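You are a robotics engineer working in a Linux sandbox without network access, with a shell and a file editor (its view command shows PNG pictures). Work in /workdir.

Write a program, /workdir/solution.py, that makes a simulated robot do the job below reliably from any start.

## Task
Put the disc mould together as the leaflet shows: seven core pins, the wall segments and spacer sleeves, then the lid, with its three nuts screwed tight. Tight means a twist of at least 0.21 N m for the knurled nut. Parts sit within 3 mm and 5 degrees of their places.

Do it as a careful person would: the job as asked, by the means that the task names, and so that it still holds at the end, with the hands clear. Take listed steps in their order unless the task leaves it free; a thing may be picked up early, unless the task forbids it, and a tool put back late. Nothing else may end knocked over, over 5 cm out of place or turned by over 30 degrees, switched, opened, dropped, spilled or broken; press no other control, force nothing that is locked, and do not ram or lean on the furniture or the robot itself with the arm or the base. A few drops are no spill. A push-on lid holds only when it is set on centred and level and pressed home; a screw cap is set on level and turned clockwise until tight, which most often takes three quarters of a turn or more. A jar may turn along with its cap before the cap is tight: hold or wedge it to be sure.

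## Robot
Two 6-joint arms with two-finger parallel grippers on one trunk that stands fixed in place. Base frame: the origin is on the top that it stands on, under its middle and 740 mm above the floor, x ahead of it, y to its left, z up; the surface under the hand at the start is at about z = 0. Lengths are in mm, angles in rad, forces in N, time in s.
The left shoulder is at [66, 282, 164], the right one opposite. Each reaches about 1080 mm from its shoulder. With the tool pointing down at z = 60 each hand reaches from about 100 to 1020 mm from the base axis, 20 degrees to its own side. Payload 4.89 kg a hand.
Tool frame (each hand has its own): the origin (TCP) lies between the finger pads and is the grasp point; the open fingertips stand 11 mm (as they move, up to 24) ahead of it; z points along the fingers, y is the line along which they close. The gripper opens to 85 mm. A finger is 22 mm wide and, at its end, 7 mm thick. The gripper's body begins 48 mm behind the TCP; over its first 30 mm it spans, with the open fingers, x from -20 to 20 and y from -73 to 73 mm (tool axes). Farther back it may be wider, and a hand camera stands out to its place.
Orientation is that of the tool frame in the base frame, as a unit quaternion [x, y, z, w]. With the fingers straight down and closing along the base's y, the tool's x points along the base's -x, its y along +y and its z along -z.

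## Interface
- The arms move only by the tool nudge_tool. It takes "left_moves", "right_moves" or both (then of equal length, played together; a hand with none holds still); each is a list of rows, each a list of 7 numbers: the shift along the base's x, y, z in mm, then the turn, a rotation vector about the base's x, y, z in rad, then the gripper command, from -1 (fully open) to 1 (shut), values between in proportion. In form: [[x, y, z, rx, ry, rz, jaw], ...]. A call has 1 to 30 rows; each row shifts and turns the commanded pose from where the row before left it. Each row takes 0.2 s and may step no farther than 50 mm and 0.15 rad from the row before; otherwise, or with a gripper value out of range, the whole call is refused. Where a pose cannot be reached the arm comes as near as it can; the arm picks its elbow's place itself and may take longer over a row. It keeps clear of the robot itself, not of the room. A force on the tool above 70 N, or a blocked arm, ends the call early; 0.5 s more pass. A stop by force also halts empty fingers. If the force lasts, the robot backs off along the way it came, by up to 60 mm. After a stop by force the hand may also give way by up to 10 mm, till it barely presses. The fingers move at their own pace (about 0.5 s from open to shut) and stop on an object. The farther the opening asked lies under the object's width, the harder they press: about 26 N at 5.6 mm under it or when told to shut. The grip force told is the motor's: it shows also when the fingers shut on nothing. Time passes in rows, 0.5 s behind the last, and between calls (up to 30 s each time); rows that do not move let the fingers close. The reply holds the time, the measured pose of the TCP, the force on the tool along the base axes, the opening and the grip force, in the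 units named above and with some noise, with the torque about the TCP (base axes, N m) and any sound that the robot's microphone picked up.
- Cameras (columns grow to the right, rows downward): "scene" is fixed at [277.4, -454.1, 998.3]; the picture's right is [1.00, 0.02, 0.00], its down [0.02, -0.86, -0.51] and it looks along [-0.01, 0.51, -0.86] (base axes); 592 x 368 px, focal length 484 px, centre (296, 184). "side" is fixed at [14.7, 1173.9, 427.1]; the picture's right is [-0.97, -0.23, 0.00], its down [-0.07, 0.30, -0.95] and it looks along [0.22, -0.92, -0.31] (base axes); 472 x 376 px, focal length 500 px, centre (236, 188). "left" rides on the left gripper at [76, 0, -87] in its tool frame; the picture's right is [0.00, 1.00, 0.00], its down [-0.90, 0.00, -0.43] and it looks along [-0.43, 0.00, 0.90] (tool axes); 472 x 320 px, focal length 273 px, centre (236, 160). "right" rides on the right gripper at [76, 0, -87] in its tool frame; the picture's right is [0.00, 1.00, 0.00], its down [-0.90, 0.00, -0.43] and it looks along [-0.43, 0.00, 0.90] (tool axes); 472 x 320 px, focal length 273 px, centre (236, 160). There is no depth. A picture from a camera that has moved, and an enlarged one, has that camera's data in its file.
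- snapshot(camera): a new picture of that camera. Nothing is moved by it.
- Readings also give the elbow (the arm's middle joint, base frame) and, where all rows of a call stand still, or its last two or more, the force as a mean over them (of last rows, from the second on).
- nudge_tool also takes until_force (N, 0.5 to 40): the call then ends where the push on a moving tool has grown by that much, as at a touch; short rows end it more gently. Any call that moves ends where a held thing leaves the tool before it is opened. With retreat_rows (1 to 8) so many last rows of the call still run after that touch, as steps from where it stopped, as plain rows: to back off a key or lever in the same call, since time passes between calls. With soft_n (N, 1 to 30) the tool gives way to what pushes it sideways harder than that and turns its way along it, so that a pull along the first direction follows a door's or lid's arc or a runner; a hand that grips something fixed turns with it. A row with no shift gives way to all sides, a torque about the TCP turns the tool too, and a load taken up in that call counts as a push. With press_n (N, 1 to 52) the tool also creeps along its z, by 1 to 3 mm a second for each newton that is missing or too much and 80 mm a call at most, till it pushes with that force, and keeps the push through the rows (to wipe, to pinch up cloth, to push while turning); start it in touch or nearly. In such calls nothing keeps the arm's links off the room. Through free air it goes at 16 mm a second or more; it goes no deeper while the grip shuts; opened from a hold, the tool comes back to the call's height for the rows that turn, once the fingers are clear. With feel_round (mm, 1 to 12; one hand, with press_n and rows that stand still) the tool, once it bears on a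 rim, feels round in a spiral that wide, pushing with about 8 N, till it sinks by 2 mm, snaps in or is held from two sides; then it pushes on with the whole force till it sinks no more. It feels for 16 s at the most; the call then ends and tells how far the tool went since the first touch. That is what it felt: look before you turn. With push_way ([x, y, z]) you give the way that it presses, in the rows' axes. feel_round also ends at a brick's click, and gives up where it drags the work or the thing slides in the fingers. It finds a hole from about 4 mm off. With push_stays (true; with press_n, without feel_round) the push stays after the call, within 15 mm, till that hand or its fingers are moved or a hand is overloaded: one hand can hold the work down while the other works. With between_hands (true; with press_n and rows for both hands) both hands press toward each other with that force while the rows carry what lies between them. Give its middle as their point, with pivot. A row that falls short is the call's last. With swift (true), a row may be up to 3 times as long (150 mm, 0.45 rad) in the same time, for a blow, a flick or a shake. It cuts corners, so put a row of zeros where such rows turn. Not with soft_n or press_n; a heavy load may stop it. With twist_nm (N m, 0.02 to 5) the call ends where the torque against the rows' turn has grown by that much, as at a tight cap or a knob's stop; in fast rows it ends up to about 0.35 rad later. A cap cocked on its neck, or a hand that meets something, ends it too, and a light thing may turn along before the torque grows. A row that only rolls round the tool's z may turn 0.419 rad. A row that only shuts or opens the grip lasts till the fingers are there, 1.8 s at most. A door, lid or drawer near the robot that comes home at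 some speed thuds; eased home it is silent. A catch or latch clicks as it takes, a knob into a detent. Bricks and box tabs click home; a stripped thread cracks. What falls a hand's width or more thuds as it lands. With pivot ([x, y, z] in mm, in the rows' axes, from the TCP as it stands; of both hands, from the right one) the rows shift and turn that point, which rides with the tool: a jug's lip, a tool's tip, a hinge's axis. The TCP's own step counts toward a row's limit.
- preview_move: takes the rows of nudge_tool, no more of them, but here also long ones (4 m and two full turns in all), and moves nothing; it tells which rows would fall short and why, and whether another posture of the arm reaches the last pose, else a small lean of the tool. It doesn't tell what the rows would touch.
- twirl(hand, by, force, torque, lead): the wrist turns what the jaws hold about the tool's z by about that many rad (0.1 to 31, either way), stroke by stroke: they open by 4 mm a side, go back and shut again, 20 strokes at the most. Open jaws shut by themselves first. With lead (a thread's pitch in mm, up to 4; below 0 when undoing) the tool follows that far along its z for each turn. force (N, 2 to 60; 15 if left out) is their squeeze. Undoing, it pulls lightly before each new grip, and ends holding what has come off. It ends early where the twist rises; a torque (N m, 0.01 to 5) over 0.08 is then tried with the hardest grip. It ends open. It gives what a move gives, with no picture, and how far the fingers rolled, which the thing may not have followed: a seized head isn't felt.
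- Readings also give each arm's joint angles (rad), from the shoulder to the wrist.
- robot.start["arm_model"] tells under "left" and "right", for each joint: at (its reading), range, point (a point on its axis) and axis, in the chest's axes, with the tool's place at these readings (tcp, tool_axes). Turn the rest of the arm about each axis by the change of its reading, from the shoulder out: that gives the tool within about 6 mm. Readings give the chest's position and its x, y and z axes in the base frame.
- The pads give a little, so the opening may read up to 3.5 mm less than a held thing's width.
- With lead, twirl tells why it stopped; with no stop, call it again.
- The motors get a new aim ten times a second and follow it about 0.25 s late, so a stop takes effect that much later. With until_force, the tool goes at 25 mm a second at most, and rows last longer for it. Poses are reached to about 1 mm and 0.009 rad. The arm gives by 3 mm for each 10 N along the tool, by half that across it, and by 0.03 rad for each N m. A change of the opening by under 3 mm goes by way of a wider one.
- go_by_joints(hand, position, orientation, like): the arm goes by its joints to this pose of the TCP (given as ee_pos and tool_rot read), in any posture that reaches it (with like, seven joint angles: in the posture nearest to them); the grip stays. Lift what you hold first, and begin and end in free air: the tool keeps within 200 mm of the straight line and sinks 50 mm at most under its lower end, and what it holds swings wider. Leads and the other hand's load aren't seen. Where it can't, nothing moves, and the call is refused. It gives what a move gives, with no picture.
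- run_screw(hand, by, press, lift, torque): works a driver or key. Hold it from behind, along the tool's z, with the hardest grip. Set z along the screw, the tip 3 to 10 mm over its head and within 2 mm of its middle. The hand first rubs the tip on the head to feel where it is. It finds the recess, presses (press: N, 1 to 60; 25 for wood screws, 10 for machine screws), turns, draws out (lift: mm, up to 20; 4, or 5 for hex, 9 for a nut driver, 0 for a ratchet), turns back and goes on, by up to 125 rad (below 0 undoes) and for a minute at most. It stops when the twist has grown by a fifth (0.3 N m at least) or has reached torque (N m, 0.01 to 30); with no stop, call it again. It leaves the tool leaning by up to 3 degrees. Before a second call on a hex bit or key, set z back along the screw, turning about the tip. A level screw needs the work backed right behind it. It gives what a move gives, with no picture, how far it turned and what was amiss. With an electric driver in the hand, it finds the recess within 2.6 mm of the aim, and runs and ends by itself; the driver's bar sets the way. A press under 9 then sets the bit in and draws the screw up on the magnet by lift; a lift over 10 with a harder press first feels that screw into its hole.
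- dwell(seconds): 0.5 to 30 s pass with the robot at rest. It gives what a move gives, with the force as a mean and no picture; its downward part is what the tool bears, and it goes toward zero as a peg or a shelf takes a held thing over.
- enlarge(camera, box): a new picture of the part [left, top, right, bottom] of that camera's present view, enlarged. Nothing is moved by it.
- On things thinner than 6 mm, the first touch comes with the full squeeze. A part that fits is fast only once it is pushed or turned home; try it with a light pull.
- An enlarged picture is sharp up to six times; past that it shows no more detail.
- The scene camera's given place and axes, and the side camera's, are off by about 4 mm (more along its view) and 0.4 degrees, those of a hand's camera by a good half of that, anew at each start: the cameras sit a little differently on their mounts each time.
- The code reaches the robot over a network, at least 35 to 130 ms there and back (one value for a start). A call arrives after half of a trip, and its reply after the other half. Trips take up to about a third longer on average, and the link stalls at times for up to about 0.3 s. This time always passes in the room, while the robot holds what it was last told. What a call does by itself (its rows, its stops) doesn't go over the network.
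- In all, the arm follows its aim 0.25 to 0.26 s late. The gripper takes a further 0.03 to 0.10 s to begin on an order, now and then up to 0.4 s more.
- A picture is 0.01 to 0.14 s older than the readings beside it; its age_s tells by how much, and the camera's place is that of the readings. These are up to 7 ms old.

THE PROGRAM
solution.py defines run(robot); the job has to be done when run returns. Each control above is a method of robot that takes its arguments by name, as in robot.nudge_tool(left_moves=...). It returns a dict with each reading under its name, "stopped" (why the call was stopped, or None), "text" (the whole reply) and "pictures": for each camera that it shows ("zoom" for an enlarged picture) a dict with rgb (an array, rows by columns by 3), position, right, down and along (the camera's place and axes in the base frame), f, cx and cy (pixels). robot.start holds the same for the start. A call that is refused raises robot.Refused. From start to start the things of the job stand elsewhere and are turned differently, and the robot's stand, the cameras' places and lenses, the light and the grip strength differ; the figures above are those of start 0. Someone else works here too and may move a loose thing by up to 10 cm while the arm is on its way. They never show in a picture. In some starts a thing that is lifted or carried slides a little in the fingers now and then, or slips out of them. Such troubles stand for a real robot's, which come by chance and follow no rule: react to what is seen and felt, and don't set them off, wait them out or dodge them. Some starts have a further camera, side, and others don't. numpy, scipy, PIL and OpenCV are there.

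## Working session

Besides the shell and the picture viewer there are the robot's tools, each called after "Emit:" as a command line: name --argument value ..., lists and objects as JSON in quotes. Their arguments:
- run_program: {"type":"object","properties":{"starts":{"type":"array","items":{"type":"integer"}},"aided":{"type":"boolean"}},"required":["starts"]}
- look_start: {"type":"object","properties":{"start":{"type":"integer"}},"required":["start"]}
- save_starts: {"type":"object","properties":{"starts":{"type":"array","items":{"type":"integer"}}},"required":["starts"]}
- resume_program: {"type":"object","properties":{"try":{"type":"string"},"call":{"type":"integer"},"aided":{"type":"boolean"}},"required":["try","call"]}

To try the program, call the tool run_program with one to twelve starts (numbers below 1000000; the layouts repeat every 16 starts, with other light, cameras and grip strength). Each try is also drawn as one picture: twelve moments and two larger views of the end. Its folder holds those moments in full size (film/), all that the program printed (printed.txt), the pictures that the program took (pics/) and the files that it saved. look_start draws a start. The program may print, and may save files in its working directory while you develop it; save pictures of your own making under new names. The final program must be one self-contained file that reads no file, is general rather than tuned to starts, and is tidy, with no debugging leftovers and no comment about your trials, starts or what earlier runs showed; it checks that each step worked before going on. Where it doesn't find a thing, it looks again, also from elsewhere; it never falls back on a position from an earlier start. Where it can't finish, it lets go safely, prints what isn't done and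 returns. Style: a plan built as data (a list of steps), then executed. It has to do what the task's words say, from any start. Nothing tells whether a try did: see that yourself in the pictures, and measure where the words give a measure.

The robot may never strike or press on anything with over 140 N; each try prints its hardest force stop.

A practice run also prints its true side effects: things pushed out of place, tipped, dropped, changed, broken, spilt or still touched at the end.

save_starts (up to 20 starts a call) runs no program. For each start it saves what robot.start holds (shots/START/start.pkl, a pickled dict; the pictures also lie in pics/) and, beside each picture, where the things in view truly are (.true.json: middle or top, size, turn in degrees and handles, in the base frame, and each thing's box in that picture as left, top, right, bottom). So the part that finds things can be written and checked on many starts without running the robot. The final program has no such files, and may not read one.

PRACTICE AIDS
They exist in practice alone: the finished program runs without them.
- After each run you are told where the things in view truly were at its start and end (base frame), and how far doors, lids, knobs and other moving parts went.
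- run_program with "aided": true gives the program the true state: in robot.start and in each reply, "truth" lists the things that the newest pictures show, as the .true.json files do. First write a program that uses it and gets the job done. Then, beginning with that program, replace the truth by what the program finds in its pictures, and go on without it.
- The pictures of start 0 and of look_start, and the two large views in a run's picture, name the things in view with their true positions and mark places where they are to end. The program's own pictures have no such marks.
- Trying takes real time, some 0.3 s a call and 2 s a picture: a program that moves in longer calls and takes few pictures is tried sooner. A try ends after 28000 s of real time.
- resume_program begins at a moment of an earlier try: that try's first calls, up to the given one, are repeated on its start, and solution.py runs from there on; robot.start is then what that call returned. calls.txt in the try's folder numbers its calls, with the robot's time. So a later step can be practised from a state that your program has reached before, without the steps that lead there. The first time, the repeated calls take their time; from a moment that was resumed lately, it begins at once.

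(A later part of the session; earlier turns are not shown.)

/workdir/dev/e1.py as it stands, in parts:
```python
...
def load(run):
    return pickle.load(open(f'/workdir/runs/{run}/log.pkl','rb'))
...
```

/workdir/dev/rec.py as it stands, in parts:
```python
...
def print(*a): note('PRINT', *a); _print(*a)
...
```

View /tmp/a.png

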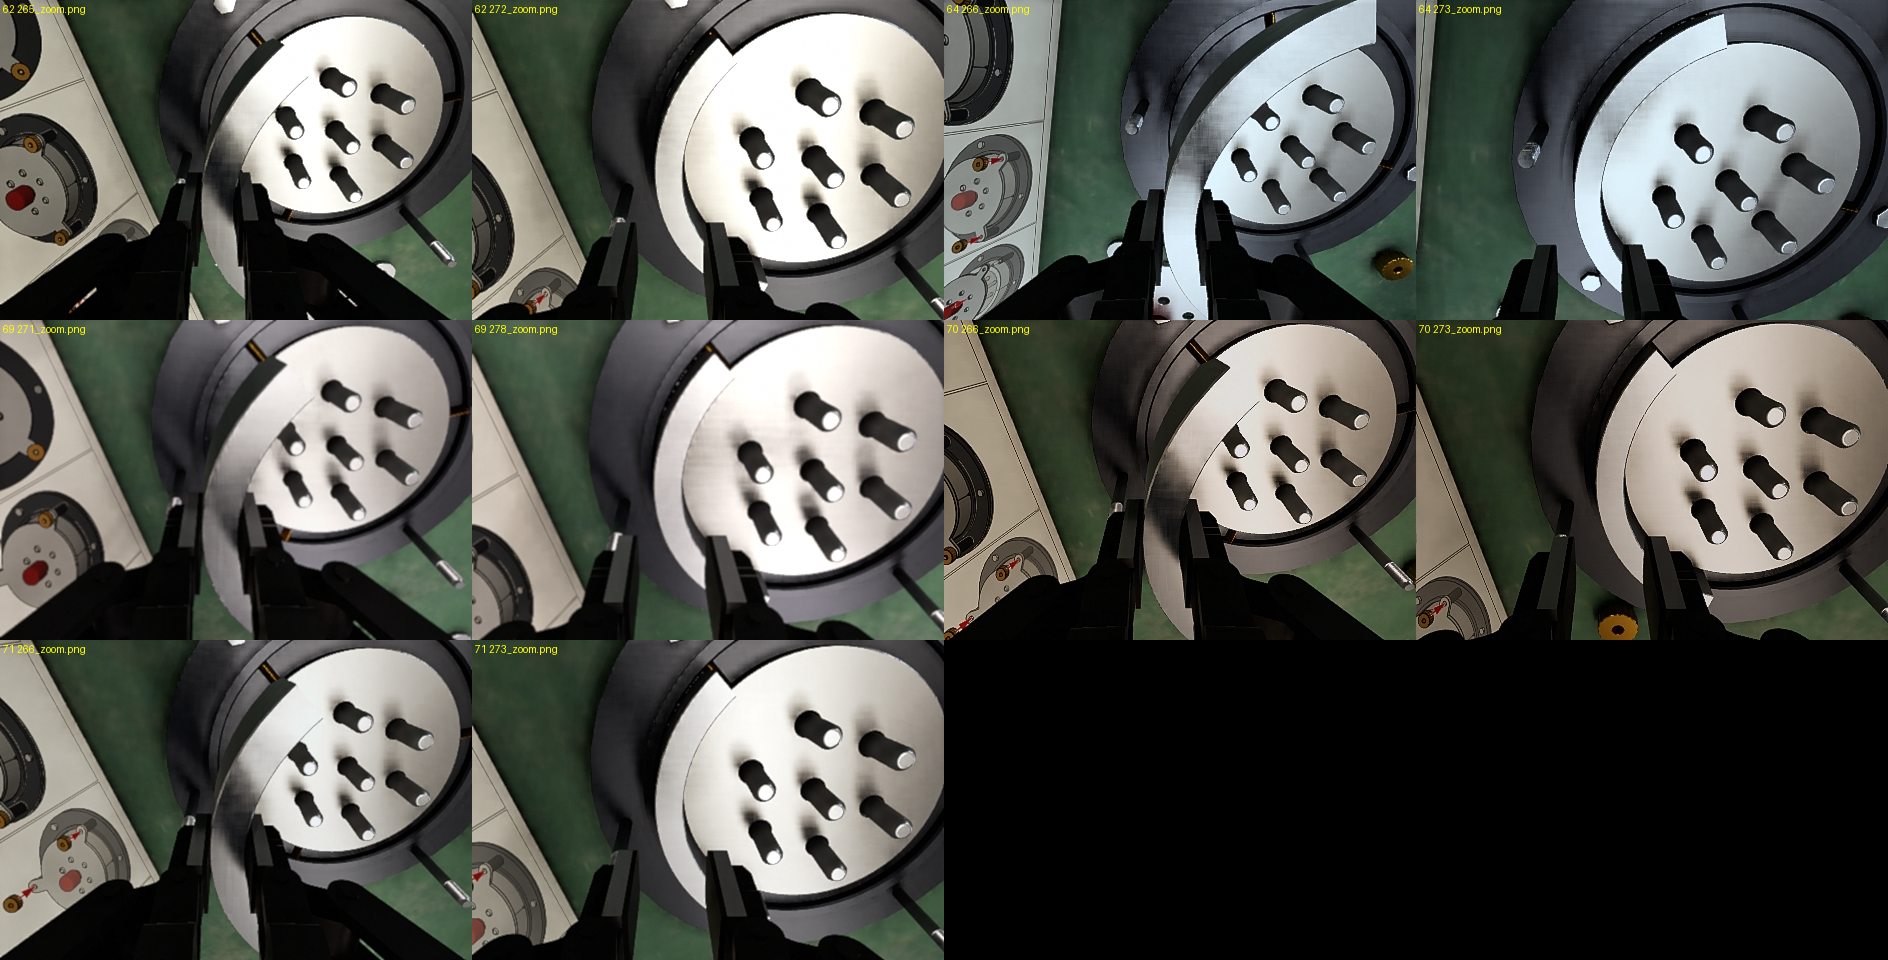

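View /tmp/b.png

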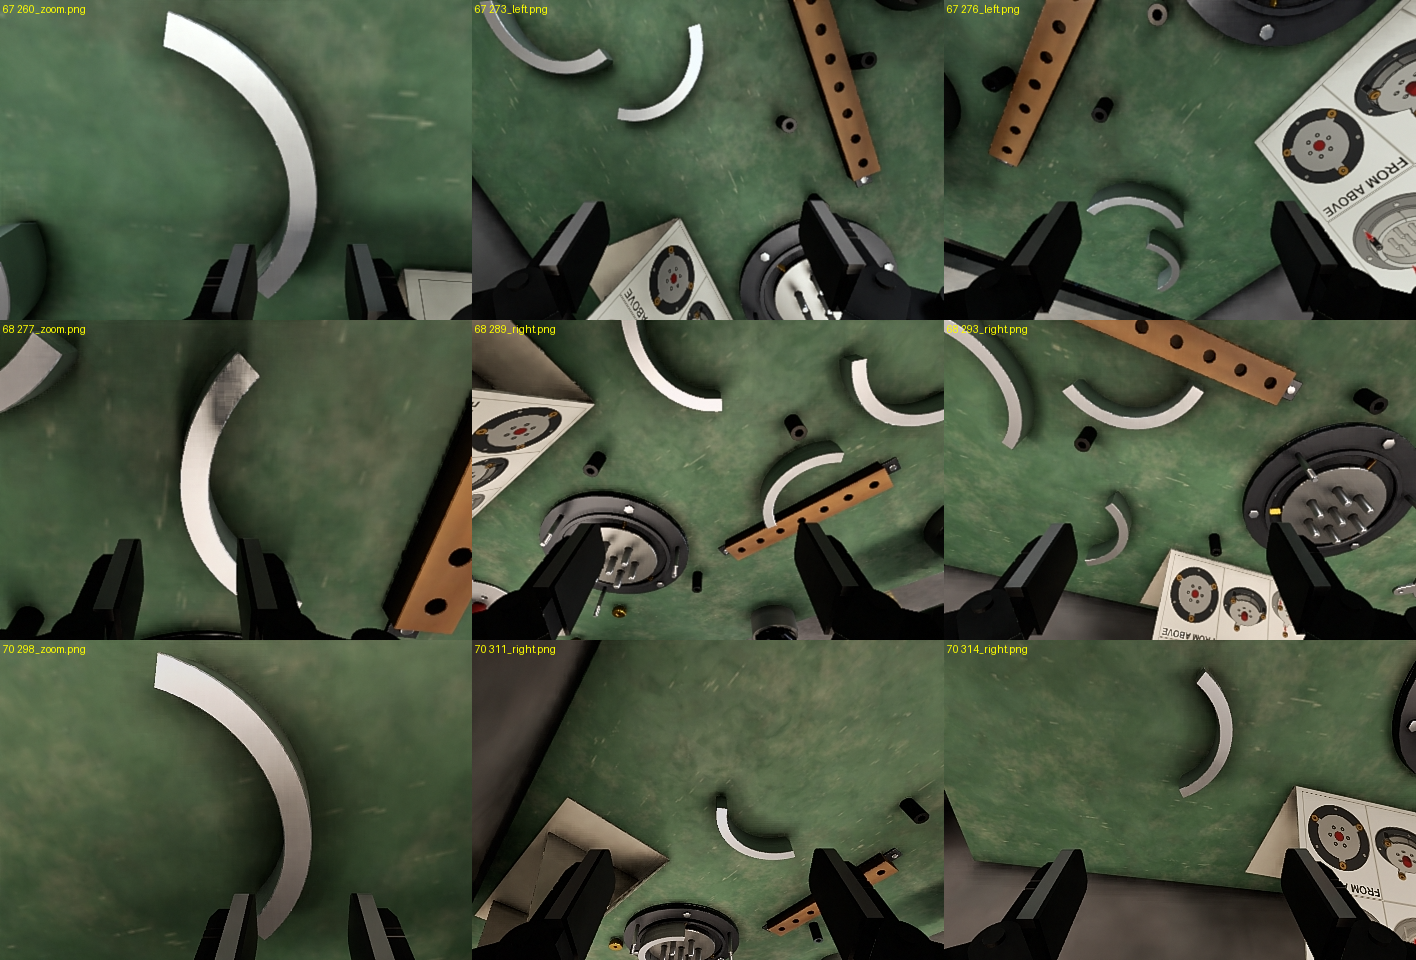

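```bash
cd /workdir/dev; python - <<'EOF'
import json, numpy as np
def back(s,name,px,z=36):
    j=json.load(open(f'/workdir/runs/028_start{s}/pics/{name}.json'))
    d=np.array(j['along'])+(px[0]-j['cx'])/j['f']*np.array(j['right'])+(px[1]-j['cy'])/j['f']*np.array(j['down'])
    p=np.array(j['position']); return (p+d*(z-p[2])/d[2])[:2]
for s,a,pa,b,pb in ((67,'260_zoom',[(166,28),(263,291)],'273_left',[(147,114),(223,26)]),(68,'277_zoom',[(249,44),(295,290)],'293_right',[(124,68),(254,69)]),(70,'298_zoom',[(156,30),(260,292)],'314_right',[(257,35),(238,153)])):
    A=np.mean([back(s,a,p) for p in pa],0); B=np.mean([back(s,b,p) for p in pb],0); print(s,A.round(),B.round(),round(np.linalg.norm(A-B)))
EOF
cmp /workdir/solution.py /workdir/old/solution_v5.py && echo same
```

```text
67 [ 414. -326.] [ 415. -417.] 91
68 [ 380. -150.] [ 316. -231.] 103
70 [ 581. -243.] [ 492. -207.] 96
same
```

Emit:
run_program --starts '[72,73,74,75,76,77,78,79,80,81,82,83]'

```text
start 72: the program ran to its end; ended at 1536 s after 595 calls; force stops 0; side effects: none; picture: runs/029_start72/film.png
truly, at the start (base frame, mm): core pin middle [255.0, -286.0, 32.0], turned 90.0 degrees; core pin middle [255.0, -324.0, 32.0], turned 90.0 degrees; core pin middle [255.0, -362.0, 32.0], turned 90.0 degrees; core pin middle [255.0, -400.0, 32.0], turned 90.0 degrees; core pin middle [255.0, -438.0, 32.0], turned 90.0 degrees; core pin middle [255.0, -476.0, 32.0], turned 90.0 degrees; core pin middle [255.0, -514.0, 32.0], turned 90.0 degrees; wall segment middle [411.0, -385.0, 18.0], turned -82.0 degrees; spacer sleeve middle [519.0, -260.0, 18.0], turned 107.0 degrees; wall segment middle [89.0, -158.0, 18.0], turned 100.0 degrees; spacer sleeve middle [311.0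, -502.0, 18.0], turned 22.0 degrees; wall segment middle [383.0, -644.0, 18.0], turned -43.0 degrees; spacer sleeve middle [454.0, -256.0, 18.0], turned -114.0 degrees; mould lid middle [390.0, 154.0, 19.0], turned 103.0 degrees; knurled nut middle [138.0, -12.0, 8.0], turned 16.0 degrees; knurled nut middle [89.0, 201.0, 8.0], turned -124.0 degrees
truly, at the end (base frame, mm): core pin middle [380.0, -100.0, 31.0], turned 75.0 degrees; core pin middle [413.0, -81.0, 31.0], turned 74.0 degrees; core pin middle [380.0, -62.0, 31.0], turned 104.0 degrees; core pin middle [413.0, -119.0, 31.0], turned 50.0 degrees; core pin middle [347.0, -81.0, 31.0], turned 44.0 degrees; core pin middle [347.0, -119.0, 31.0], turned 105.0 degrees; core pin middle [380.0, -138.0, 31.0], turned -150.0 degrees; wall segment middle [444.0, -101.0, 32.0], turned -90.0 degrees; spacer sleeve middle [324.0, -3.0, 32.0], turned -143.0 degrees; wall segment middle [349.0, -44.0, 32.0], turned 30.0 degrees; spacer sleeve middle [323.0, -198.0, 32.0], turned 127.0 degrees; wall segment middle [348.0, -156.0, 32.0], turned 150.0 degrees; spacer sleeve middle [493.0, -99.0, 32.0], turned -97.0 degrees; mould lid middle [370.0, -85.0, 69.0], turned 30.0 degrees; knurled nut middle [493.0, -100.0, 64.0], turned -46.0 degrees; knurled nut middle [324.0, -198.0, 64.0], turned 154.0 degrees
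fit pin 4: a pin slipped out of the left hand
fit pin 4: a pin slipped out of the right hand
nut 1 is down and holds a twist of 0.33 N m
put nut 2 on: a nut slipped out of the right hand
nut 2 is down and holds a twist of 0.33 N m
nut 3 is down and holds a twist of 0.33 N m
The mould is together and its nuts are tight.

start 73: the program ran to its end; ended at 1437 s after 575 calls; force stops 0; side effects: none; picture: runs/029_start73/film.png
truly, at the start (base frame, mm): core pin middle [255.0, -386.0, 32.0], turned 90.0 degrees; core pin middle [255.0, -424.0, 32.0], turned 90.0 degrees; core pin middle [255.0, -462.0, 32.0], turned 90.0 degrees; core pin middle [255.0, -500.0, 32.0], turned 90.0 degrees; core pin middle [255.0, -538.0, 32.0], turned 90.0 degrees; core pin middle [255.0, -576.0, 32.0], turned 90.0 degrees; core pin middle [255.0, -614.0, 32.0], turned 90.0 degrees; wall segment middle [214.0, -147.0, 18.0], turned -105.0 degrees; spacer sleeve middle [47.0, -587.0, 18.0], turned 34.0 degrees; wall segment middle [392.0, -456.0, 18.0], turned 87.0 degrees; spacer sleeve middle [468.0, -646.0, 18.0], turned -126.0 degrees; wall segment middle [637.0, -490.0, 18.0], turned 11.0 degrees; spacer sleeve middle [469.0, -536.0, 18.0], turned -139.0 degrees; mould lid middle [409.0, 118.0, 19.0], turned -105.0 degrees; knurled nut middle [184.0, -393.0, 8.0], turned -117.0 degrees; knurled nut middle [214.0, 154.0, 8.0], turned -25.0 degrees
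truly, at the end (base frame, mm): core pin middle [380.0, -200.0, 31.0], turned 105.0 degrees; core pin middle [413.0, -181.0, 31.0], turned 107.0 degrees; core pin middle [380.0, -162.0, 31.0], turned -60.0 degrees; core pin middle [347.0, -181.0, 31.0], turned -135.0 degrees; core pin middle [380.0, -238.0, 31.0], turned 161.0 degrees; core pin middle [413.0, -219.0, 31.0], turned -84.0 degrees; core pin middle [347.0, -219.0, 31.0], turned 165.0 degrees; wall segment middle [444.0, -200.0, 32.0], turned -90.0 degrees; spacer sleeve middle [324.0, -103.0, 32.0], turned 53.0 degrees; wall segment middle [348.0, -145.0, 32.0], turned 30.0 degrees; spacer sleeve middle [323.0, -298.0, 32.0], turned -34.0 degrees; wall segment middle [348.0, -255.0, 32.0], turned 150.0 degrees; spacer sleeve middle [493.0, -199.0, 32.0], turned -111.0 degrees; mould lid middle [399.0, -200.0, 69.0], turned -89.0 degrees; knurled nut middle [324.0, -298.0, 64.0], turned -39.0 degrees; knurled nut middle [324.0, -102.0, 64.0], turned -81.0 degrees
fit pin 5: a pin slipped out of the right hand
fit pin 5: a pin slipped out of the right hand
fit pin 5: a pin slipped out of the right hand
nut 1 is down and holds a twist of 0.33 N m
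nut 2 is down and holds a twist of 0.33 N m
nut 3 is down and holds a twist of 0.33 N m
The mould is together and its nuts are tight.

start 74: the program ran to its end; ended at 1582 s after 629 calls; force stops 0; side effects: none; picture: runs/029_start74/film.png
truly, at the start (base frame, mm): core pin middle [255.0, -186.0, 32.0], turned 90.0 degrees; core pin middle [255.0, -224.0, 32.0], turned 90.0 degrees; core pin middle [255.0, -262.0, 32.0], turned 90.0 degrees; core pin middle [255.0, -300.0, 32.0], turned 90.0 degrees; core pin middle [255.0, -338.0, 32.0], turned 90.0 degrees; core pin middle [255.0, -376.0, 32.0], turned 90.0 degrees; core pin middle [255.0, -414.0, 32.0], turned 90.0 degrees; wall segment middle [361.0, -470.0, 18.0], turned -26.0 degrees; spacer sleeve middle [185.0, -339.0, 18.0], turned -116.0 degrees; wall segment middle [464.0, -210.0, 18.0], turned -72.0 degrees; spacer sleeve middle [195.0, -413.0, 18.0], turned 16.0 degrees; wall segment middle [550.0, -478.0, 18.0], turned 153.0 degrees; spacer sleeve middle [371.0, -261.0, 18.0], turned 93.0 degrees; mould lid middle [382.0, 332.0, 19.0], turned 16.0 degrees; knurled nut middle [113.0, 113.0, 8.0], turned -51.0 degrees; knurled nut middle [65.0, 200.0, 8.0], turned -56.0 degrees
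truly, at the end (base frame, mm): core pin middle [380.0, 0.0, 31.0], turned 90.0 degrees; core pin middle [413.0, 19.0, 31.0], turned 75.0 degrees; core pin middle [380.0, 38.0, 31.0], turned 105.0 degrees; core pin middle [347.0, 19.0, 31.0], turned 90.0 degrees; core pin middle [347.0, -19.0, 31.0], turned -150.0 degrees; core pin middle [380.0, -38.0, 31.0], turned 104.0 degrees; core pin middle [413.0, -19.0, 31.0], turned -152.0 degrees; wall segment middle [349.0, 56.0, 32.0], turned 30.0 degrees; spacer sleeve middle [324.0, 98.0, 32.0], turned -81.0 degrees; wall segment middle [444.0, 0.0, 32.0], turned -90.0 degrees; spacer sleeve middle [323.0, -98.0, 32.0], turned 38.0 degrees; wall segment middle [349.0, -56.0, 32.0], turned 150.0 degrees; spacer sleeve middle [494.0, 0.0, 32.0], turned 93.0 degrees; mould lid middle [370.0, 17.0, 69.0], turned 30.0 degrees; knurled nut middle [493.0, 0.0, 64.0], turned -55.0 degrees; knurled nut middle [323.0, 98.0, 64.0], turned 169.0 degrees
fit pin 7: a pin slipped out of the left hand
fit pin 7: a pin slipped out of the left hand
nut 1 is down and holds a twist of 0.33 N m
put nut 2 on: a nut slipped out of the right hand
put nut 2 on: a nut slipped out of the right hand
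put nut 2 on: a nut slipped out of the right hand
nut 2 is down and holds a twist of 0.33 N m
nut 3 is down and holds a twist of 0.33 N m
The mould is together and its nuts are tight.

start 75: the program ran to its end; ended at 1277 s after 493 calls; force stops 0; side effects: none; picture: runs/029_start75/film.png
truly, at the start (base frame, mm): core pin middle [255.0, -286.0, 32.0], turned 90.0 degrees; core pin middle [255.0, -324.0, 32.0], turned 90.0 degrees; core pin middle [255.0, -362.0, 32.0], turned 90.0 degrees; core pin middle [255.0, -438.0, 32.0], turned 90.0 degrees; wall segment middle [92.0, -174.0, 18.0], turned 97.0 degrees; spacer sleeve middle [407.0, -583.0, 18.0], turned -135.0 degrees; wall segment middle [406.0, -371.0, 18.0], turned -91.0 degrees; spacer sleeve middle [344.0, -443.0, 18.0], turned -117.0 degrees; wall segment middle [524.0, -372.0, 18.0], turned -83.0 degrees; spacer sleeve middle [349.0, -558.0, 18.0], turned -170.0 degrees; mould lid middle [325.0, 202.0, 19.0], turned 91.0 degrees; knurled nut middle [301.0, 47.0, 8.0], turned -98.0 degrees; knurled nut middle [119.0, 23.0, 8.0], turned -27.0 degrees; knurled nut middle [148.0, -41.0, 8.0], turned 160.0 degrees; leaflet middle [614.0, 3.0, 133.0], turned -79.0 degrees
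truly, at the end (base frame, mm): core pin middle [380.0, -100.0, 31.0], turned 75.0 degrees; core pin middle [347.0, -81.0, 31.0], turned 166.0 degrees; core pin middle [347.0, -119.0, 31.0], turned 90.0 degrees; core pin middle [413.0, -119.0, 31.0], turned 62.0 degrees; wall segment middle [445.0, -101.0, 32.0], turned -91.0 degrees; spacer sleeve middle [493.0, -99.0, 32.0], turned -89.0 degrees; wall segment middle [348.0, -45.0, 32.0], turned 31.0 degrees; spacer sleeve middle [323.0, -3.0, 32.0], turned 34.0 degrees; wall segment middle [349.0, -156.0, 32.0], turned 150.0 degrees; spacer sleeve middle [323.0, -198.0, 32.0], turned -79.0 degrees; mould lid middle [370.0, -83.0, 69.0], turned 30.0 degrees; knurled nut middle [324.0, -2.0, 64.0], turned -159.0 degrees; knurled nut middle [493.0, -100.0, 64.0], turned 174.0 degrees; knurled nut middle [324.0, -198.0, 64.0], turned 93.0 degrees
fit pin 5: a pin slipped out of the left hand
nut 1 is down and holds a twist of 0.33 N m
nut 2 is down and holds a twist of 0.33 N m
nut 3 is down and holds a twist of 0.33 N m
The mould is together and its nuts are tight.

start 76: the program ran to its end; ended at 1468 s after 567 calls; force stops 0; side effects: none; picture: runs/029_start76/film.png
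truly, at the start (base frame, mm): core pin middle [255.0, -36.0, 32.0], turned 90.0 degrees; core pin middle [255.0, -112.0, 32.0], turned 90.0 degrees; wall segment middle [290.0, 11.0, 18.0], turned -2.0 degrees; spacer sleeve middle [570.0, -138.0, 18.0], turned 77.0 degrees; wall segment middle [347.0, -131.0, 18.0], turned -90.0 degrees; spacer sleeve middle [456.0, -53.0, 18.0], turned -54.0 degrees; wall segment middle [385.0, -411.0, 18.0], turned 60.0 degrees; spacer sleeve middle [516.0, -258.0, 18.0], turned 26.0 degrees; mould lid middle [450.0, 533.0, 19.0], turned -20.0 degrees; knurled nut middle [236.0, 270.0, 8.0], turned -47.0 degrees; knurled nut middle [183.0, 176.0, 8.0], turned 160.0 degrees; knurled nut middle [139.0, 520.0, 8.0], turned -148.0 degrees; leaflet middle [667.0, 147.0, 133.0], turned -92.0 degrees
truly, at the end (base frame, mm): core pin middle [380.0, 188.0, 31.0], turned 105.0 degrees; core pin middle [347.0, 169.0, 31.0], turned 105.0 degrees; core pin middle [347.0, 131.0, 31.0], turned 83.0 degrees; core pin middle [380.0, 112.0, 31.0], turned 105.0 degrees; core pin middle [413.0, 131.0, 31.0], turned 150.0 degrees; wall segment middle [349.0, 206.0, 32.0], turned 29.0 degrees; spacer sleeve middle [324.0, 247.0, 32.0], turned 67.0 degrees; wall segment middle [444.0, 150.0, 32.0], turned -91.0 degrees; spacer sleeve middle [493.0, 150.0, 32.0], turned -10.0 degrees; wall segment middle [347.0, 95.0, 32.0], turned 149.0 degrees; spacer sleeve middle [323.0, 53.0, 32.0], turned -51.0 degrees; mould lid middle [399.0, 150.0, 69.0], turned -90.0 degrees; knurled nut middle [493.0, 150.0, 64.0], turned -93.0 degrees; knurled nut middle [323.0, 248.0, 64.0], turned 138.0 degrees; knurled nut middle [323.0, 52.0, 64.0], turned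 98.0 degrees
fit segment 1: a segment slipped out of the right hand
nut 1 is down and holds a twist of 0.33 N m
nut 2 is down and holds a twist of 0.26 N m
nut 3 is down and holds a twist of 0.33 N m
The mould is together and its nuts are tight.

start 77: the program ran to its end; ended at 1270 s after 503 calls; force stops 0; side effects: none; picture: runs/029_start77/film.png
truly, at the start (base frame, mm): core pin middle [255.0, -86.0, 32.0], turned 90.0 degrees; core pin middle [255.0, -124.0, 32.0], turned 90.0 degrees; core pin middle [255.0, -162.0, 32.0], turned 90.0 degrees; core pin middle [255.0, -200.0, 32.0], turned 90.0 degrees; core pin middle [255.0, -238.0, 32.0], turned 90.0 degrees; core pin middle [255.0, -276.0, 32.0], turned 90.0 degrees; core pin middle [255.0, -314.0, 32.0], turned 90.0 degrees; wall segment middle [324.0, -134.0, 18.0], turned -87.0 degrees; spacer sleeve middle [192.0, 72.0, 18.0], turned -123.0 degrees; wall segment middle [413.0, -171.0, 18.0], turned -90.0 degrees; spacer sleeve middle [567.0, -307.0, 18.0], turned -93.0 degrees; wall segment middle [493.0, -110.0, 18.0], turned -96.0 degrees; spacer sleeve middle [116.0, -32.0, 18.0], turned -123.0 degrees; mould lid middle [352.0, 435.0, 19.0], turned -106.0 degrees; knurled nut middle [191.0, -23.0, 8.0], turned -35.0 degrees; knurled nut middle [416.0, 260.0, 8.0], turned -108.0 degrees
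truly, at the end (base frame, mm): core pin middle [380.0, 100.0, 31.0], turned 89.0 degrees; core pin middle [413.0, 119.0, 31.0], turned 89.0 degrees; core pin middle [380.0, 138.0, 31.0], turned 104.0 degrees; core pin middle [347.0, 119.0, 31.0], turned 104.0 degrees; core pin middle [347.0, 81.0, 31.0], turned 89.0 degrees; core pin middle [380.0, 62.0, 31.0], turned 105.0 degrees; core pin middle [413.0, 81.0, 31.0], turned -150.0 degrees; wall segment middle [347.0, 45.0, 32.0], turned 149.0 degrees; spacer sleeve middle [493.0, 99.0, 32.0], turned 175.0 degrees; wall segment middle [349.0, 156.0, 32.0], turned 29.0 degrees; spacer sleeve middle [324.0, 3.0, 32.0], turned -34.0 degrees; wall segment middle [444.0, 99.0, 32.0], turned -90.0 degrees; spacer sleeve middle [324.0, 198.0, 32.0], turned 161.0 degrees; mould lid middle [371.0, 84.0, 69.0], turned 150.0 degrees; knurled nut middle [324.0, 2.0, 64.0], turned -44.0 degrees; knurled nut middle [493.0, 100.0, 64.0], turned 173.0 degrees
fit segment 1: a segment was not between the fingers
nut 1 is down and holds a twist of 0.33 N m
nut 2 is down and holds a twist of 0.33 N m
nut 3 is down and holds a twist of 0.33 N m
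The mould is together and its nuts are tight.

start 78: the program ran to its end; ended at 1325 s after 512 calls; force stops 0; side effects: none; picture: runs/029_start78/film.png
truly, at the start (base frame, mm): core pin middle [255.0, -36.0, 32.0], turned 90.0 degrees; core pin middle [255.0, -74.0, 32.0], turned 90.0 degrees; core pin middle [255.0, -112.0, 32.0], turned 90.0 degrees; core pin middle [255.0, -150.0, 32.0], turned 90.0 degrees; core pin middle [255.0, -188.0, 32.0], turned 90.0 degrees; core pin middle [255.0, -226.0, 32.0], turned 90.0 degrees; core pin middle [255.0, -264.0, 32.0], turned 90.0 degrees; wall segment middle [340.0, -82.0, 18.0], turned -89.0 degrees; spacer sleeve middle [69.0, 61.0, 18.0], turned 97.0 degrees; wall segment middle [523.0, -161.0, 18.0], turned -169.0 degrees; spacer sleeve middle [183.0, -191.0, 18.0], turned 83.0 degrees; wall segment middle [365.0, -377.0, 18.0], turned 150.0 degrees; spacer sleeve middle [627.0, -264.0, 18.0], turned 67.0 degrees; mould lid middle [396.0, 442.0, 19.0], turned -80.0 degrees; knurled nut middle [221.0, 505.0, 8.0], turned 29.0 degrees; knurled nut middle [129.0, 200.0, 8.0], turned -129.0 degrees
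truly, at the end (base frame, mm): core pin middle [380.0, 150.0, 31.0], turned 89.0 degrees; core pin middle [413.0, 169.0, 31.0], turned 90.0 degrees; core pin middle [380.0, 188.0, 31.0], turned 104.0 degrees; core pin middle [347.0, 169.0, 31.0], turned 105.0 degrees; core pin middle [347.0, 131.0, 31.0], turned 89.0 degrees; core pin middle [380.0, 112.0, 31.0], turned 105.0 degrees; core pin middle [413.0, 131.0, 31.0], turned 150.0 degrees; wall segment middle [444.0, 150.0, 32.0], turned -90.0 degrees; spacer sleeve middle [494.0, 150.0, 32.0], turned -113.0 degrees; wall segment middle [348.0, 205.0, 32.0], turned 30.0 degrees; spacer sleeve middle [324.0, 248.0, 32.0], turned 173.0 degrees; wall segment middle [348.0, 95.0, 32.0], turned 150.0 degrees; spacer sleeve middle [323.0, 52.0, 32.0], turned 118.0 degrees; mould lid middle [399.0, 150.0, 69.0], turned -90.0 degrees; knurled nut middle [323.0, 52.0, 64.0], turned -40.0 degrees; knurled nut middle [493.0, 150.0, 64.0], turned 166.0 degrees
fit sleeve 3: a sleeve was not between the fingers
nut 1 is down and holds a twist of 0.33 N m
nut 2 is down and holds a twist of 0.33 N m
nut 3 is down and holds a twist of 0.33 N m
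The mould is together and its nuts are tight.

start 79: the program ran to its end; ended at 1426 s after 544 calls; force stops 0; side effects: none; picture: runs/029_start79/film.png
truly, at the start (base frame, mm): core pin middle [255.0, -186.0, 32.0], turned 90.0 degrees; wall segment middle [392.0, -288.0, 18.0], turned -92.0 degrees; spacer sleeve middle [490.0, -283.0, 18.0], turned 106.0 degrees; wall segment middle [105.0, -123.0, 18.0], turned -69.0 degrees; spacer sleeve middle [177.0, -258.0, 18.0], turned 38.0 degrees; wall segment middle [568.0, -352.0, 18.0], turned 103.0 degrees; spacer sleeve middle [347.0, -437.0, 18.0], turned -54.0 degrees; mould lid middle [472.0, 403.0, 19.0], turned 177.0 degrees; knurled nut middle [439.0, 198.0, 8.0], turned 52.0 degrees; knurled nut middle [183.0, 128.0, 8.0], turned -151.0 degrees; knurled nut middle [158.0, 330.0, 8.0], turned 97.0 degrees; leaflet middle [627.0, -4.0, 133.0], turned -81.0 degrees
truly, at the end (base frame, mm): core pin middle [380.0, 0.0, 31.0], turned 90.0 degrees; core pin middle [413.0, 19.0, 31.0], turned 90.0 degrees; core pin middle [380.0, 38.0, 31.0], turned 89.0 degrees; core pin middle [347.0, 19.0, 31.0], turned 105.0 degrees; core pin middle [347.0, -19.0, 31.0], turned -150.0 degrees; wall segment middle [349.0, 56.0, 32.0], turned 30.0 degrees; spacer sleeve middle [492.0, 0.0, 32.0], turned 113.0 degrees; wall segment middle [444.0, 0.0, 32.0], turned -90.0 degrees; spacer sleeve middle [324.0, 99.0, 32.0], turned 67.0 degrees; wall segment middle [348.0, -55.0, 32.0], turned 150.0 degrees; spacer sleeve middle [324.0, -99.0, 32.0], turned 37.0 degrees; mould lid middle [371.0, -16.0, 69.0], turned 150.0 degrees; knurled nut middle [493.0, 0.0, 64.0], turned 4.0 degrees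; knurled nut middle [323.0, 98.0, 64.0], turned -159.0 degrees; knurled nut middle [324.0, -98.0, 64.0], turned -24.0 degrees
fit segment 3: a segment slipped out of the left hand
fit segment 3: row 1 steps farther than a row can; nothing moved
nut 1 is down and holds a twist of 0.33 N m
nut 2 is down and holds a twist of 0.33 N m
nut 3 is down and holds a twist of 0.33 N m
The mould is together and its nuts are tight.

start 80: the program ran to its end; ended at 1244 s after 473 calls; force stops 0; side effects: none; picture: runs/029_start80/film.png
truly, at the start (base frame, mm): core pin middle [255.0, 14.0, 32.0], turned 90.0 degrees; core pin middle [255.0, -24.0, 32.0], turned 90.0 degrees; core pin middle [255.0, -62.0, 32.0], turned 90.0 degrees; core pin middle [255.0, -100.0, 32.0], turned 90.0 degrees; core pin middle [255.0, -138.0, 32.0], turned 90.0 degrees; core pin middle [255.0, -176.0, 32.0], turned 90.0 degrees; core pin middle [255.0, -214.0, 32.0], turned 90.0 degrees; wall segment middle [380.0, -49.0, 18.0], turned 139.0 degrees; spacer sleeve middle [193.0, -12.0, 18.0], turned 31.0 degrees; wall segment middle [108.0, -125.0, 18.0], turned 63.0 degrees; spacer sleeve middle [401.0, -186.0, 18.0], turned -110.0 degrees; wall segment middle [555.0, -137.0, 18.0], turned 136.0 degrees; spacer sleeve middle [519.0, 103.0, 18.0], turned -46.0 degrees; mould lid middle [409.0, 453.0, 19.0], turned 92.0 degrees; knurled nut middle [233.0, 99.0, 8.0], turned 102.0 degrees; knurled nut middle [214.0, 301.0, 8.0], turned -180.0 degrees
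truly, at the end (base frame, mm): core pin middle [380.0, 238.0, 31.0], turned 105.0 degrees; core pin middle [347.0, 219.0, 31.0], turned 100.0 degrees; core pin middle [347.0, 181.0, 31.0], turned 113.0 degrees; core pin middle [380.0, 162.0, 31.0], turned 105.0 degrees; core pin middle [413.0, 181.0, 31.0], turned 136.0 degrees; wall segment middle [444.0, 199.0, 32.0], turned -90.0 degrees; spacer sleeve middle [324.0, 298.0, 32.0], turned 97.0 degrees; wall segment middle [348.0, 145.0, 32.0], turned 149.0 degrees; spacer sleeve middle [323.0, 101.0, 32.0], turned -63.0 degrees; wall segment middle [348.0, 256.0, 32.0], turned 30.0 degrees; spacer sleeve middle [492.0, 200.0, 32.0], turned -90.0 degrees; mould lid middle [370.0, 217.0, 69.0], turned 30.0 degrees; knurled nut middle [493.0, 200.0, 64.0], turned 97.0 degrees; knurled nut middle [324.0, 298.0, 64.0], turned 156.0 degrees; knurled nut middle [323.0, 102.0, 64.0], turned -96.0 degrees
nut 1 is down and holds a twist of 0.33 N m
nut 2 is down and holds a twist of 0.33 N m
nut 3 is down and holds a twist of 0.33 N m
The mould is together and its nuts are tight.

start 81: the program ran to its end; ended at 1344 s after 513 calls; force stops 0; side effects: none; picture: runs/029_start81/film.png
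truly, at the start (base frame, mm): core pin middle [205.0, -236.0, 32.0], turned 90.0 degrees; core pin middle [205.0, -274.0, 32.0], turned 90.0 degrees; core pin middle [205.0, -312.0, 32.0], turned 90.0 degrees; core pin middle [205.0, -350.0, 32.0], turned 90.0 degrees; core pin middle [205.0, -388.0, 32.0], turned 90.0 degrees; core pin middle [205.0, -426.0, 32.0], turned 90.0 degrees; core pin middle [205.0, -464.0, 32.0], turned 90.0 degrees; wall segment middle [-10.0, -184.0, 18.0], turned -60.0 degrees; spacer sleeve middle [263.0, -220.0, 18.0], turned -7.0 degrees; wall segment middle [371.0, -349.0, 18.0], turned 138.0 degrees; spacer sleeve middle [289.0, -523.0, 18.0], turned -176.0 degrees; wall segment middle [557.0, -386.0, 18.0], turned -42.0 degrees; spacer sleeve middle [265.0, -277.0, 18.0], turned -128.0 degrees; mould lid middle [380.0, 172.0, 19.0], turned 87.0 degrees; knurled nut middle [111.0, -65.0, 8.0], turned -23.0 degrees; knurled nut middle [72.0, 141.0, 8.0], turned 75.0 degrees
truly, at the end (base frame, mm): core pin middle [330.0, -50.0, 31.0], turned 61.0 degrees; core pin middle [330.0, -12.0, 31.0], turned 120.0 degrees; core pin middle [297.0, -31.0, 31.0], turned 135.0 degrees; core pin middle [297.0, -69.0, 31.0], turned 135.0 degrees; core pin middle [330.0, -88.0, 31.0], turned -167.0 degrees; core pin middle [363.0, -69.0, 31.0], turned 151.0 degrees; wall segment middle [298.0, 6.0, 32.0], turned 30.0 degrees; spacer sleeve middle [443.0, -50.0, 32.0], turned -23.0 degrees; wall segment middle [394.0, -50.0, 32.0], turned -90.0 degrees; spacer sleeve middle [273.0, -147.0, 32.0], turned -53.0 degrees; wall segment middle [299.0, -105.0, 32.0], turned 150.0 degrees; spacer sleeve middle [273.0, 48.0, 32.0], turned -22.0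 degrees; mould lid middle [321.0, -33.0, 69.0], turned 30.0 degrees; knurled nut middle [443.0, -50.0, 64.0], turned -137.0 degrees; knurled nut middle [274.0, -148.0, 64.0], turned -13.0 degrees; knurled nut middle [273.0, 48.0, 64.0], turned 3.0 degrees
fit segment 2: a segment was not between the fingers
nut 1 is down and holds a twist of 0.33 N m
nut 2 is down and holds a twist of 0.33 N m
nut 3 is down and holds a twist of 0.33 N m
The mould is together and its nuts are tight.

start 82: the program ran to its end; ended at 1289 s after 512 calls; force stops 0; side effects: none; picture: runs/029_start82/film.png
truly, at the start (base frame, mm): core pin middle [255.0, -86.0, 32.0], turned 90.0 degrees; core pin middle [255.0, -124.0, 32.0], turned 90.0 degrees; core pin middle [255.0, -162.0, 32.0], turned 90.0 degrees; core pin middle [255.0, -200.0, 32.0], turned 90.0 degrees; core pin middle [255.0, -238.0, 32.0], turned 90.0 degrees; core pin middle [255.0, -276.0, 32.0], turned 90.0 degrees; core pin middle [255.0, -314.0, 32.0], turned 90.0 degrees; wall segment middle [121.0, -110.0, 18.0], turned 56.0 degrees; spacer sleeve middle [237.0, -403.0, 18.0], turned 46.0 degrees; wall segment middle [382.0, -390.0, 18.0], turned -11.0 degrees; spacer sleeve middle [644.0, -288.0, 18.0], turned 143.0 degrees; wall segment middle [366.0, -205.0, 18.0], turned -60.0 degrees; spacer sleeve middle [310.0, -56.0, 18.0], turned 33.0 degrees; mould lid middle [460.0, 481.0, 19.0], turned 51.0 degrees; knurled nut middle [195.0, 39.0, 8.0], turned -68.0 degrees; knurled nut middle [385.0, 291.0, 8.0], turned -72.0 degrees
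truly, at the end (base frame, mm): core pin middle [380.0, 100.0, 31.0], turned 90.0 degrees; core pin middle [413.0, 119.0, 31.0], turned 90.0 degrees; core pin middle [380.0, 138.0, 31.0], turned 120.0 degrees; core pin middle [347.0, 119.0, 31.0], turned 110.0 degrees; core pin middle [347.0, 81.0, 31.0], turned 90.0 degrees; core pin middle [380.0, 62.0, 31.0], turned 105.0 degrees; core pin middle [413.0, 81.0, 31.0], turned -150.0 degrees; wall segment middle [348.0, 156.0, 32.0], turned 30.0 degrees; spacer sleeve middle [324.0, 2.0, 32.0], turned -7.0 degrees; wall segment middle [349.0, 44.0, 32.0], turned 151.0 degrees; spacer sleeve middle [323.0, 197.0, 32.0], turned -110.0 degrees; wall segment middle [444.0, 100.0, 32.0], turned -90.0 degrees; spacer sleeve middle [493.0, 100.0, 32.0], turned -23.0 degrees; mould lid middle [370.0, 116.0, 69.0], turned 30.0 degrees; knurled nut middle [324.0, 2.0, 64.0], turned -107.0 degrees; knurled nut middle [493.0, 100.0, 64.0], turned -121.0 degrees
fit segment 1: a segment slipped out of the right hand
nut 1 is down and holds a twist of 0.33 N m
nut 2 is down and holds a twist of 0.33 N m
nut 3 is down and holds a twist of 0.33 N m
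The mould is together and its nuts are tight.

start 83: the program ran to its end; ended at 1280 s after 478 calls; force stops 0; side effects: none; picture: runs/029_start83/film.png
truly, at the start (base frame, mm): core pin middle [205.0, -186.0, 32.0], turned 90.0 degrees; core pin middle [205.0, -224.0, 32.0], turned 90.0 degrees; core pin middle [205.0, -262.0, 32.0], turned 90.0 degrees; core pin middle [205.0, -300.0, 32.0], turned 90.0 degrees; core pin middle [205.0, -338.0, 32.0], turned 90.0 degrees; core pin middle [205.0, -376.0, 32.0], turned 90.0 degrees; spacer sleeve middle [283.0, -152.0, 18.0], turned -87.0 degrees; wall segment middle [526.0, -498.0, 18.0], turned -48.0 degrees; spacer sleeve middle [285.0, -283.0, 18.0], turned -48.0 degrees; wall segment middle [410.0, -304.0, 18.0], turned 17.0 degrees; spacer sleeve middle [169.0, -318.0, 18.0], turned 103.0 degrees; mould lid middle [265.0, 384.0, 19.0], turned 90.0 degrees; knurled nut middle [156.0, 131.0, 8.0], turned -8.0 degrees; knurled nut middle [302.0, 178.0, 8.0], turned 39.0 degrees; knurled nut middle [83.0, 115.0, 8.0], turned 174.0 degrees; leaflet middle [581.0, -1.0, 133.0], turned -91.0 degrees
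truly, at the end (base frame, mm): core pin middle [330.0, 0.0, 31.0], turned 90.0 degrees; core pin middle [363.0, 19.0, 31.0], turned 91.0 degrees; core pin middle [330.0, 38.0, 31.0], turned -166.0 degrees; core pin middle [297.0, 19.0, 31.0], turned 135.0 degrees; core pin middle [297.0, -19.0, 31.0], turned 104.0 degrees; core pin middle [330.0, -38.0, 31.0], turned 150.0 degrees; wall segment middle [299.0, 56.0, 32.0], turned 30.0 degrees; spacer sleeve middle [443.0, -1.0, 32.0], turned -156.0 degrees; wall segment middle [298.0, -55.0, 32.0], turned 150.0 degrees; spacer sleeve middle [274.0, 98.0, 32.0], turned 57.0 degrees; wall segment middle [394.0, 0.0, 32.0], turned -90.0 degrees; spacer sleeve middle [273.0, -98.0, 32.0], turned -180.0 degrees; mould lid middle [321.0, 17.0, 69.0], turned 30.0 degrees; knurled nut middle [273.0, 98.0, 64.0], turned -33.0 degrees; knurled nut middle [443.0, 0.0, 64.0], turned -23.0 degrees; knurled nut middle [274.0, -98.0, 64.0], turned 73.0 degrees
nut 1 is down and holds a twist of 0.33 N m
nut 2 is down and holds a twist of 0.33 N m
nut 3 is down and holds a twist of 0.33 N m
The mould is together and its nuts are tight.
```

```bash
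cd /workdir; cmp solution.py old/solution_v5.py && echo same; wc solution.py; ls; cat dev/ends.py; cd dev; python ends.py 029
```

```text
same
 2065 12107 99683 solution.py
__pycache__
dev
old
pics
runs
shots
solution.py
src
start0
import sys,glob,os
from PIL import Image, ImageDraw
runs=sorted(glob.glob(f'/workdir/runs/{sys.argv[1]}_start*'))
def tag(f,t):
    im=Image.open(f).convert('RGB'); ImageDraw.Draw(im).text((3,3),t,fill=(255,255,0)); return im
A=[];B=[]
for r in runs:
    fs=sorted(glob.glob(r+'/pics/*.png'),key=lambda f:int(os.path.basename(f).split('_')[0])); s=r.split('start')[1]
    A.append(tag([f for f in fs if 'zoom' not in f][-1],s)); B.append(tag([f for f in fs if 'zoom' in f][-1],s).resize((295,200)))
for name,ims in (('a',A),('b',B)):
    w,h=ims[0].size; S=Image.new('RGB',(w*4,h*((len(ims)+3)//4)))
    for k,im in enumerate(ims): S.paste(im,(w*(k%4),h*(k//4)))
    S.save(f'/tmp/{name}.png')
```

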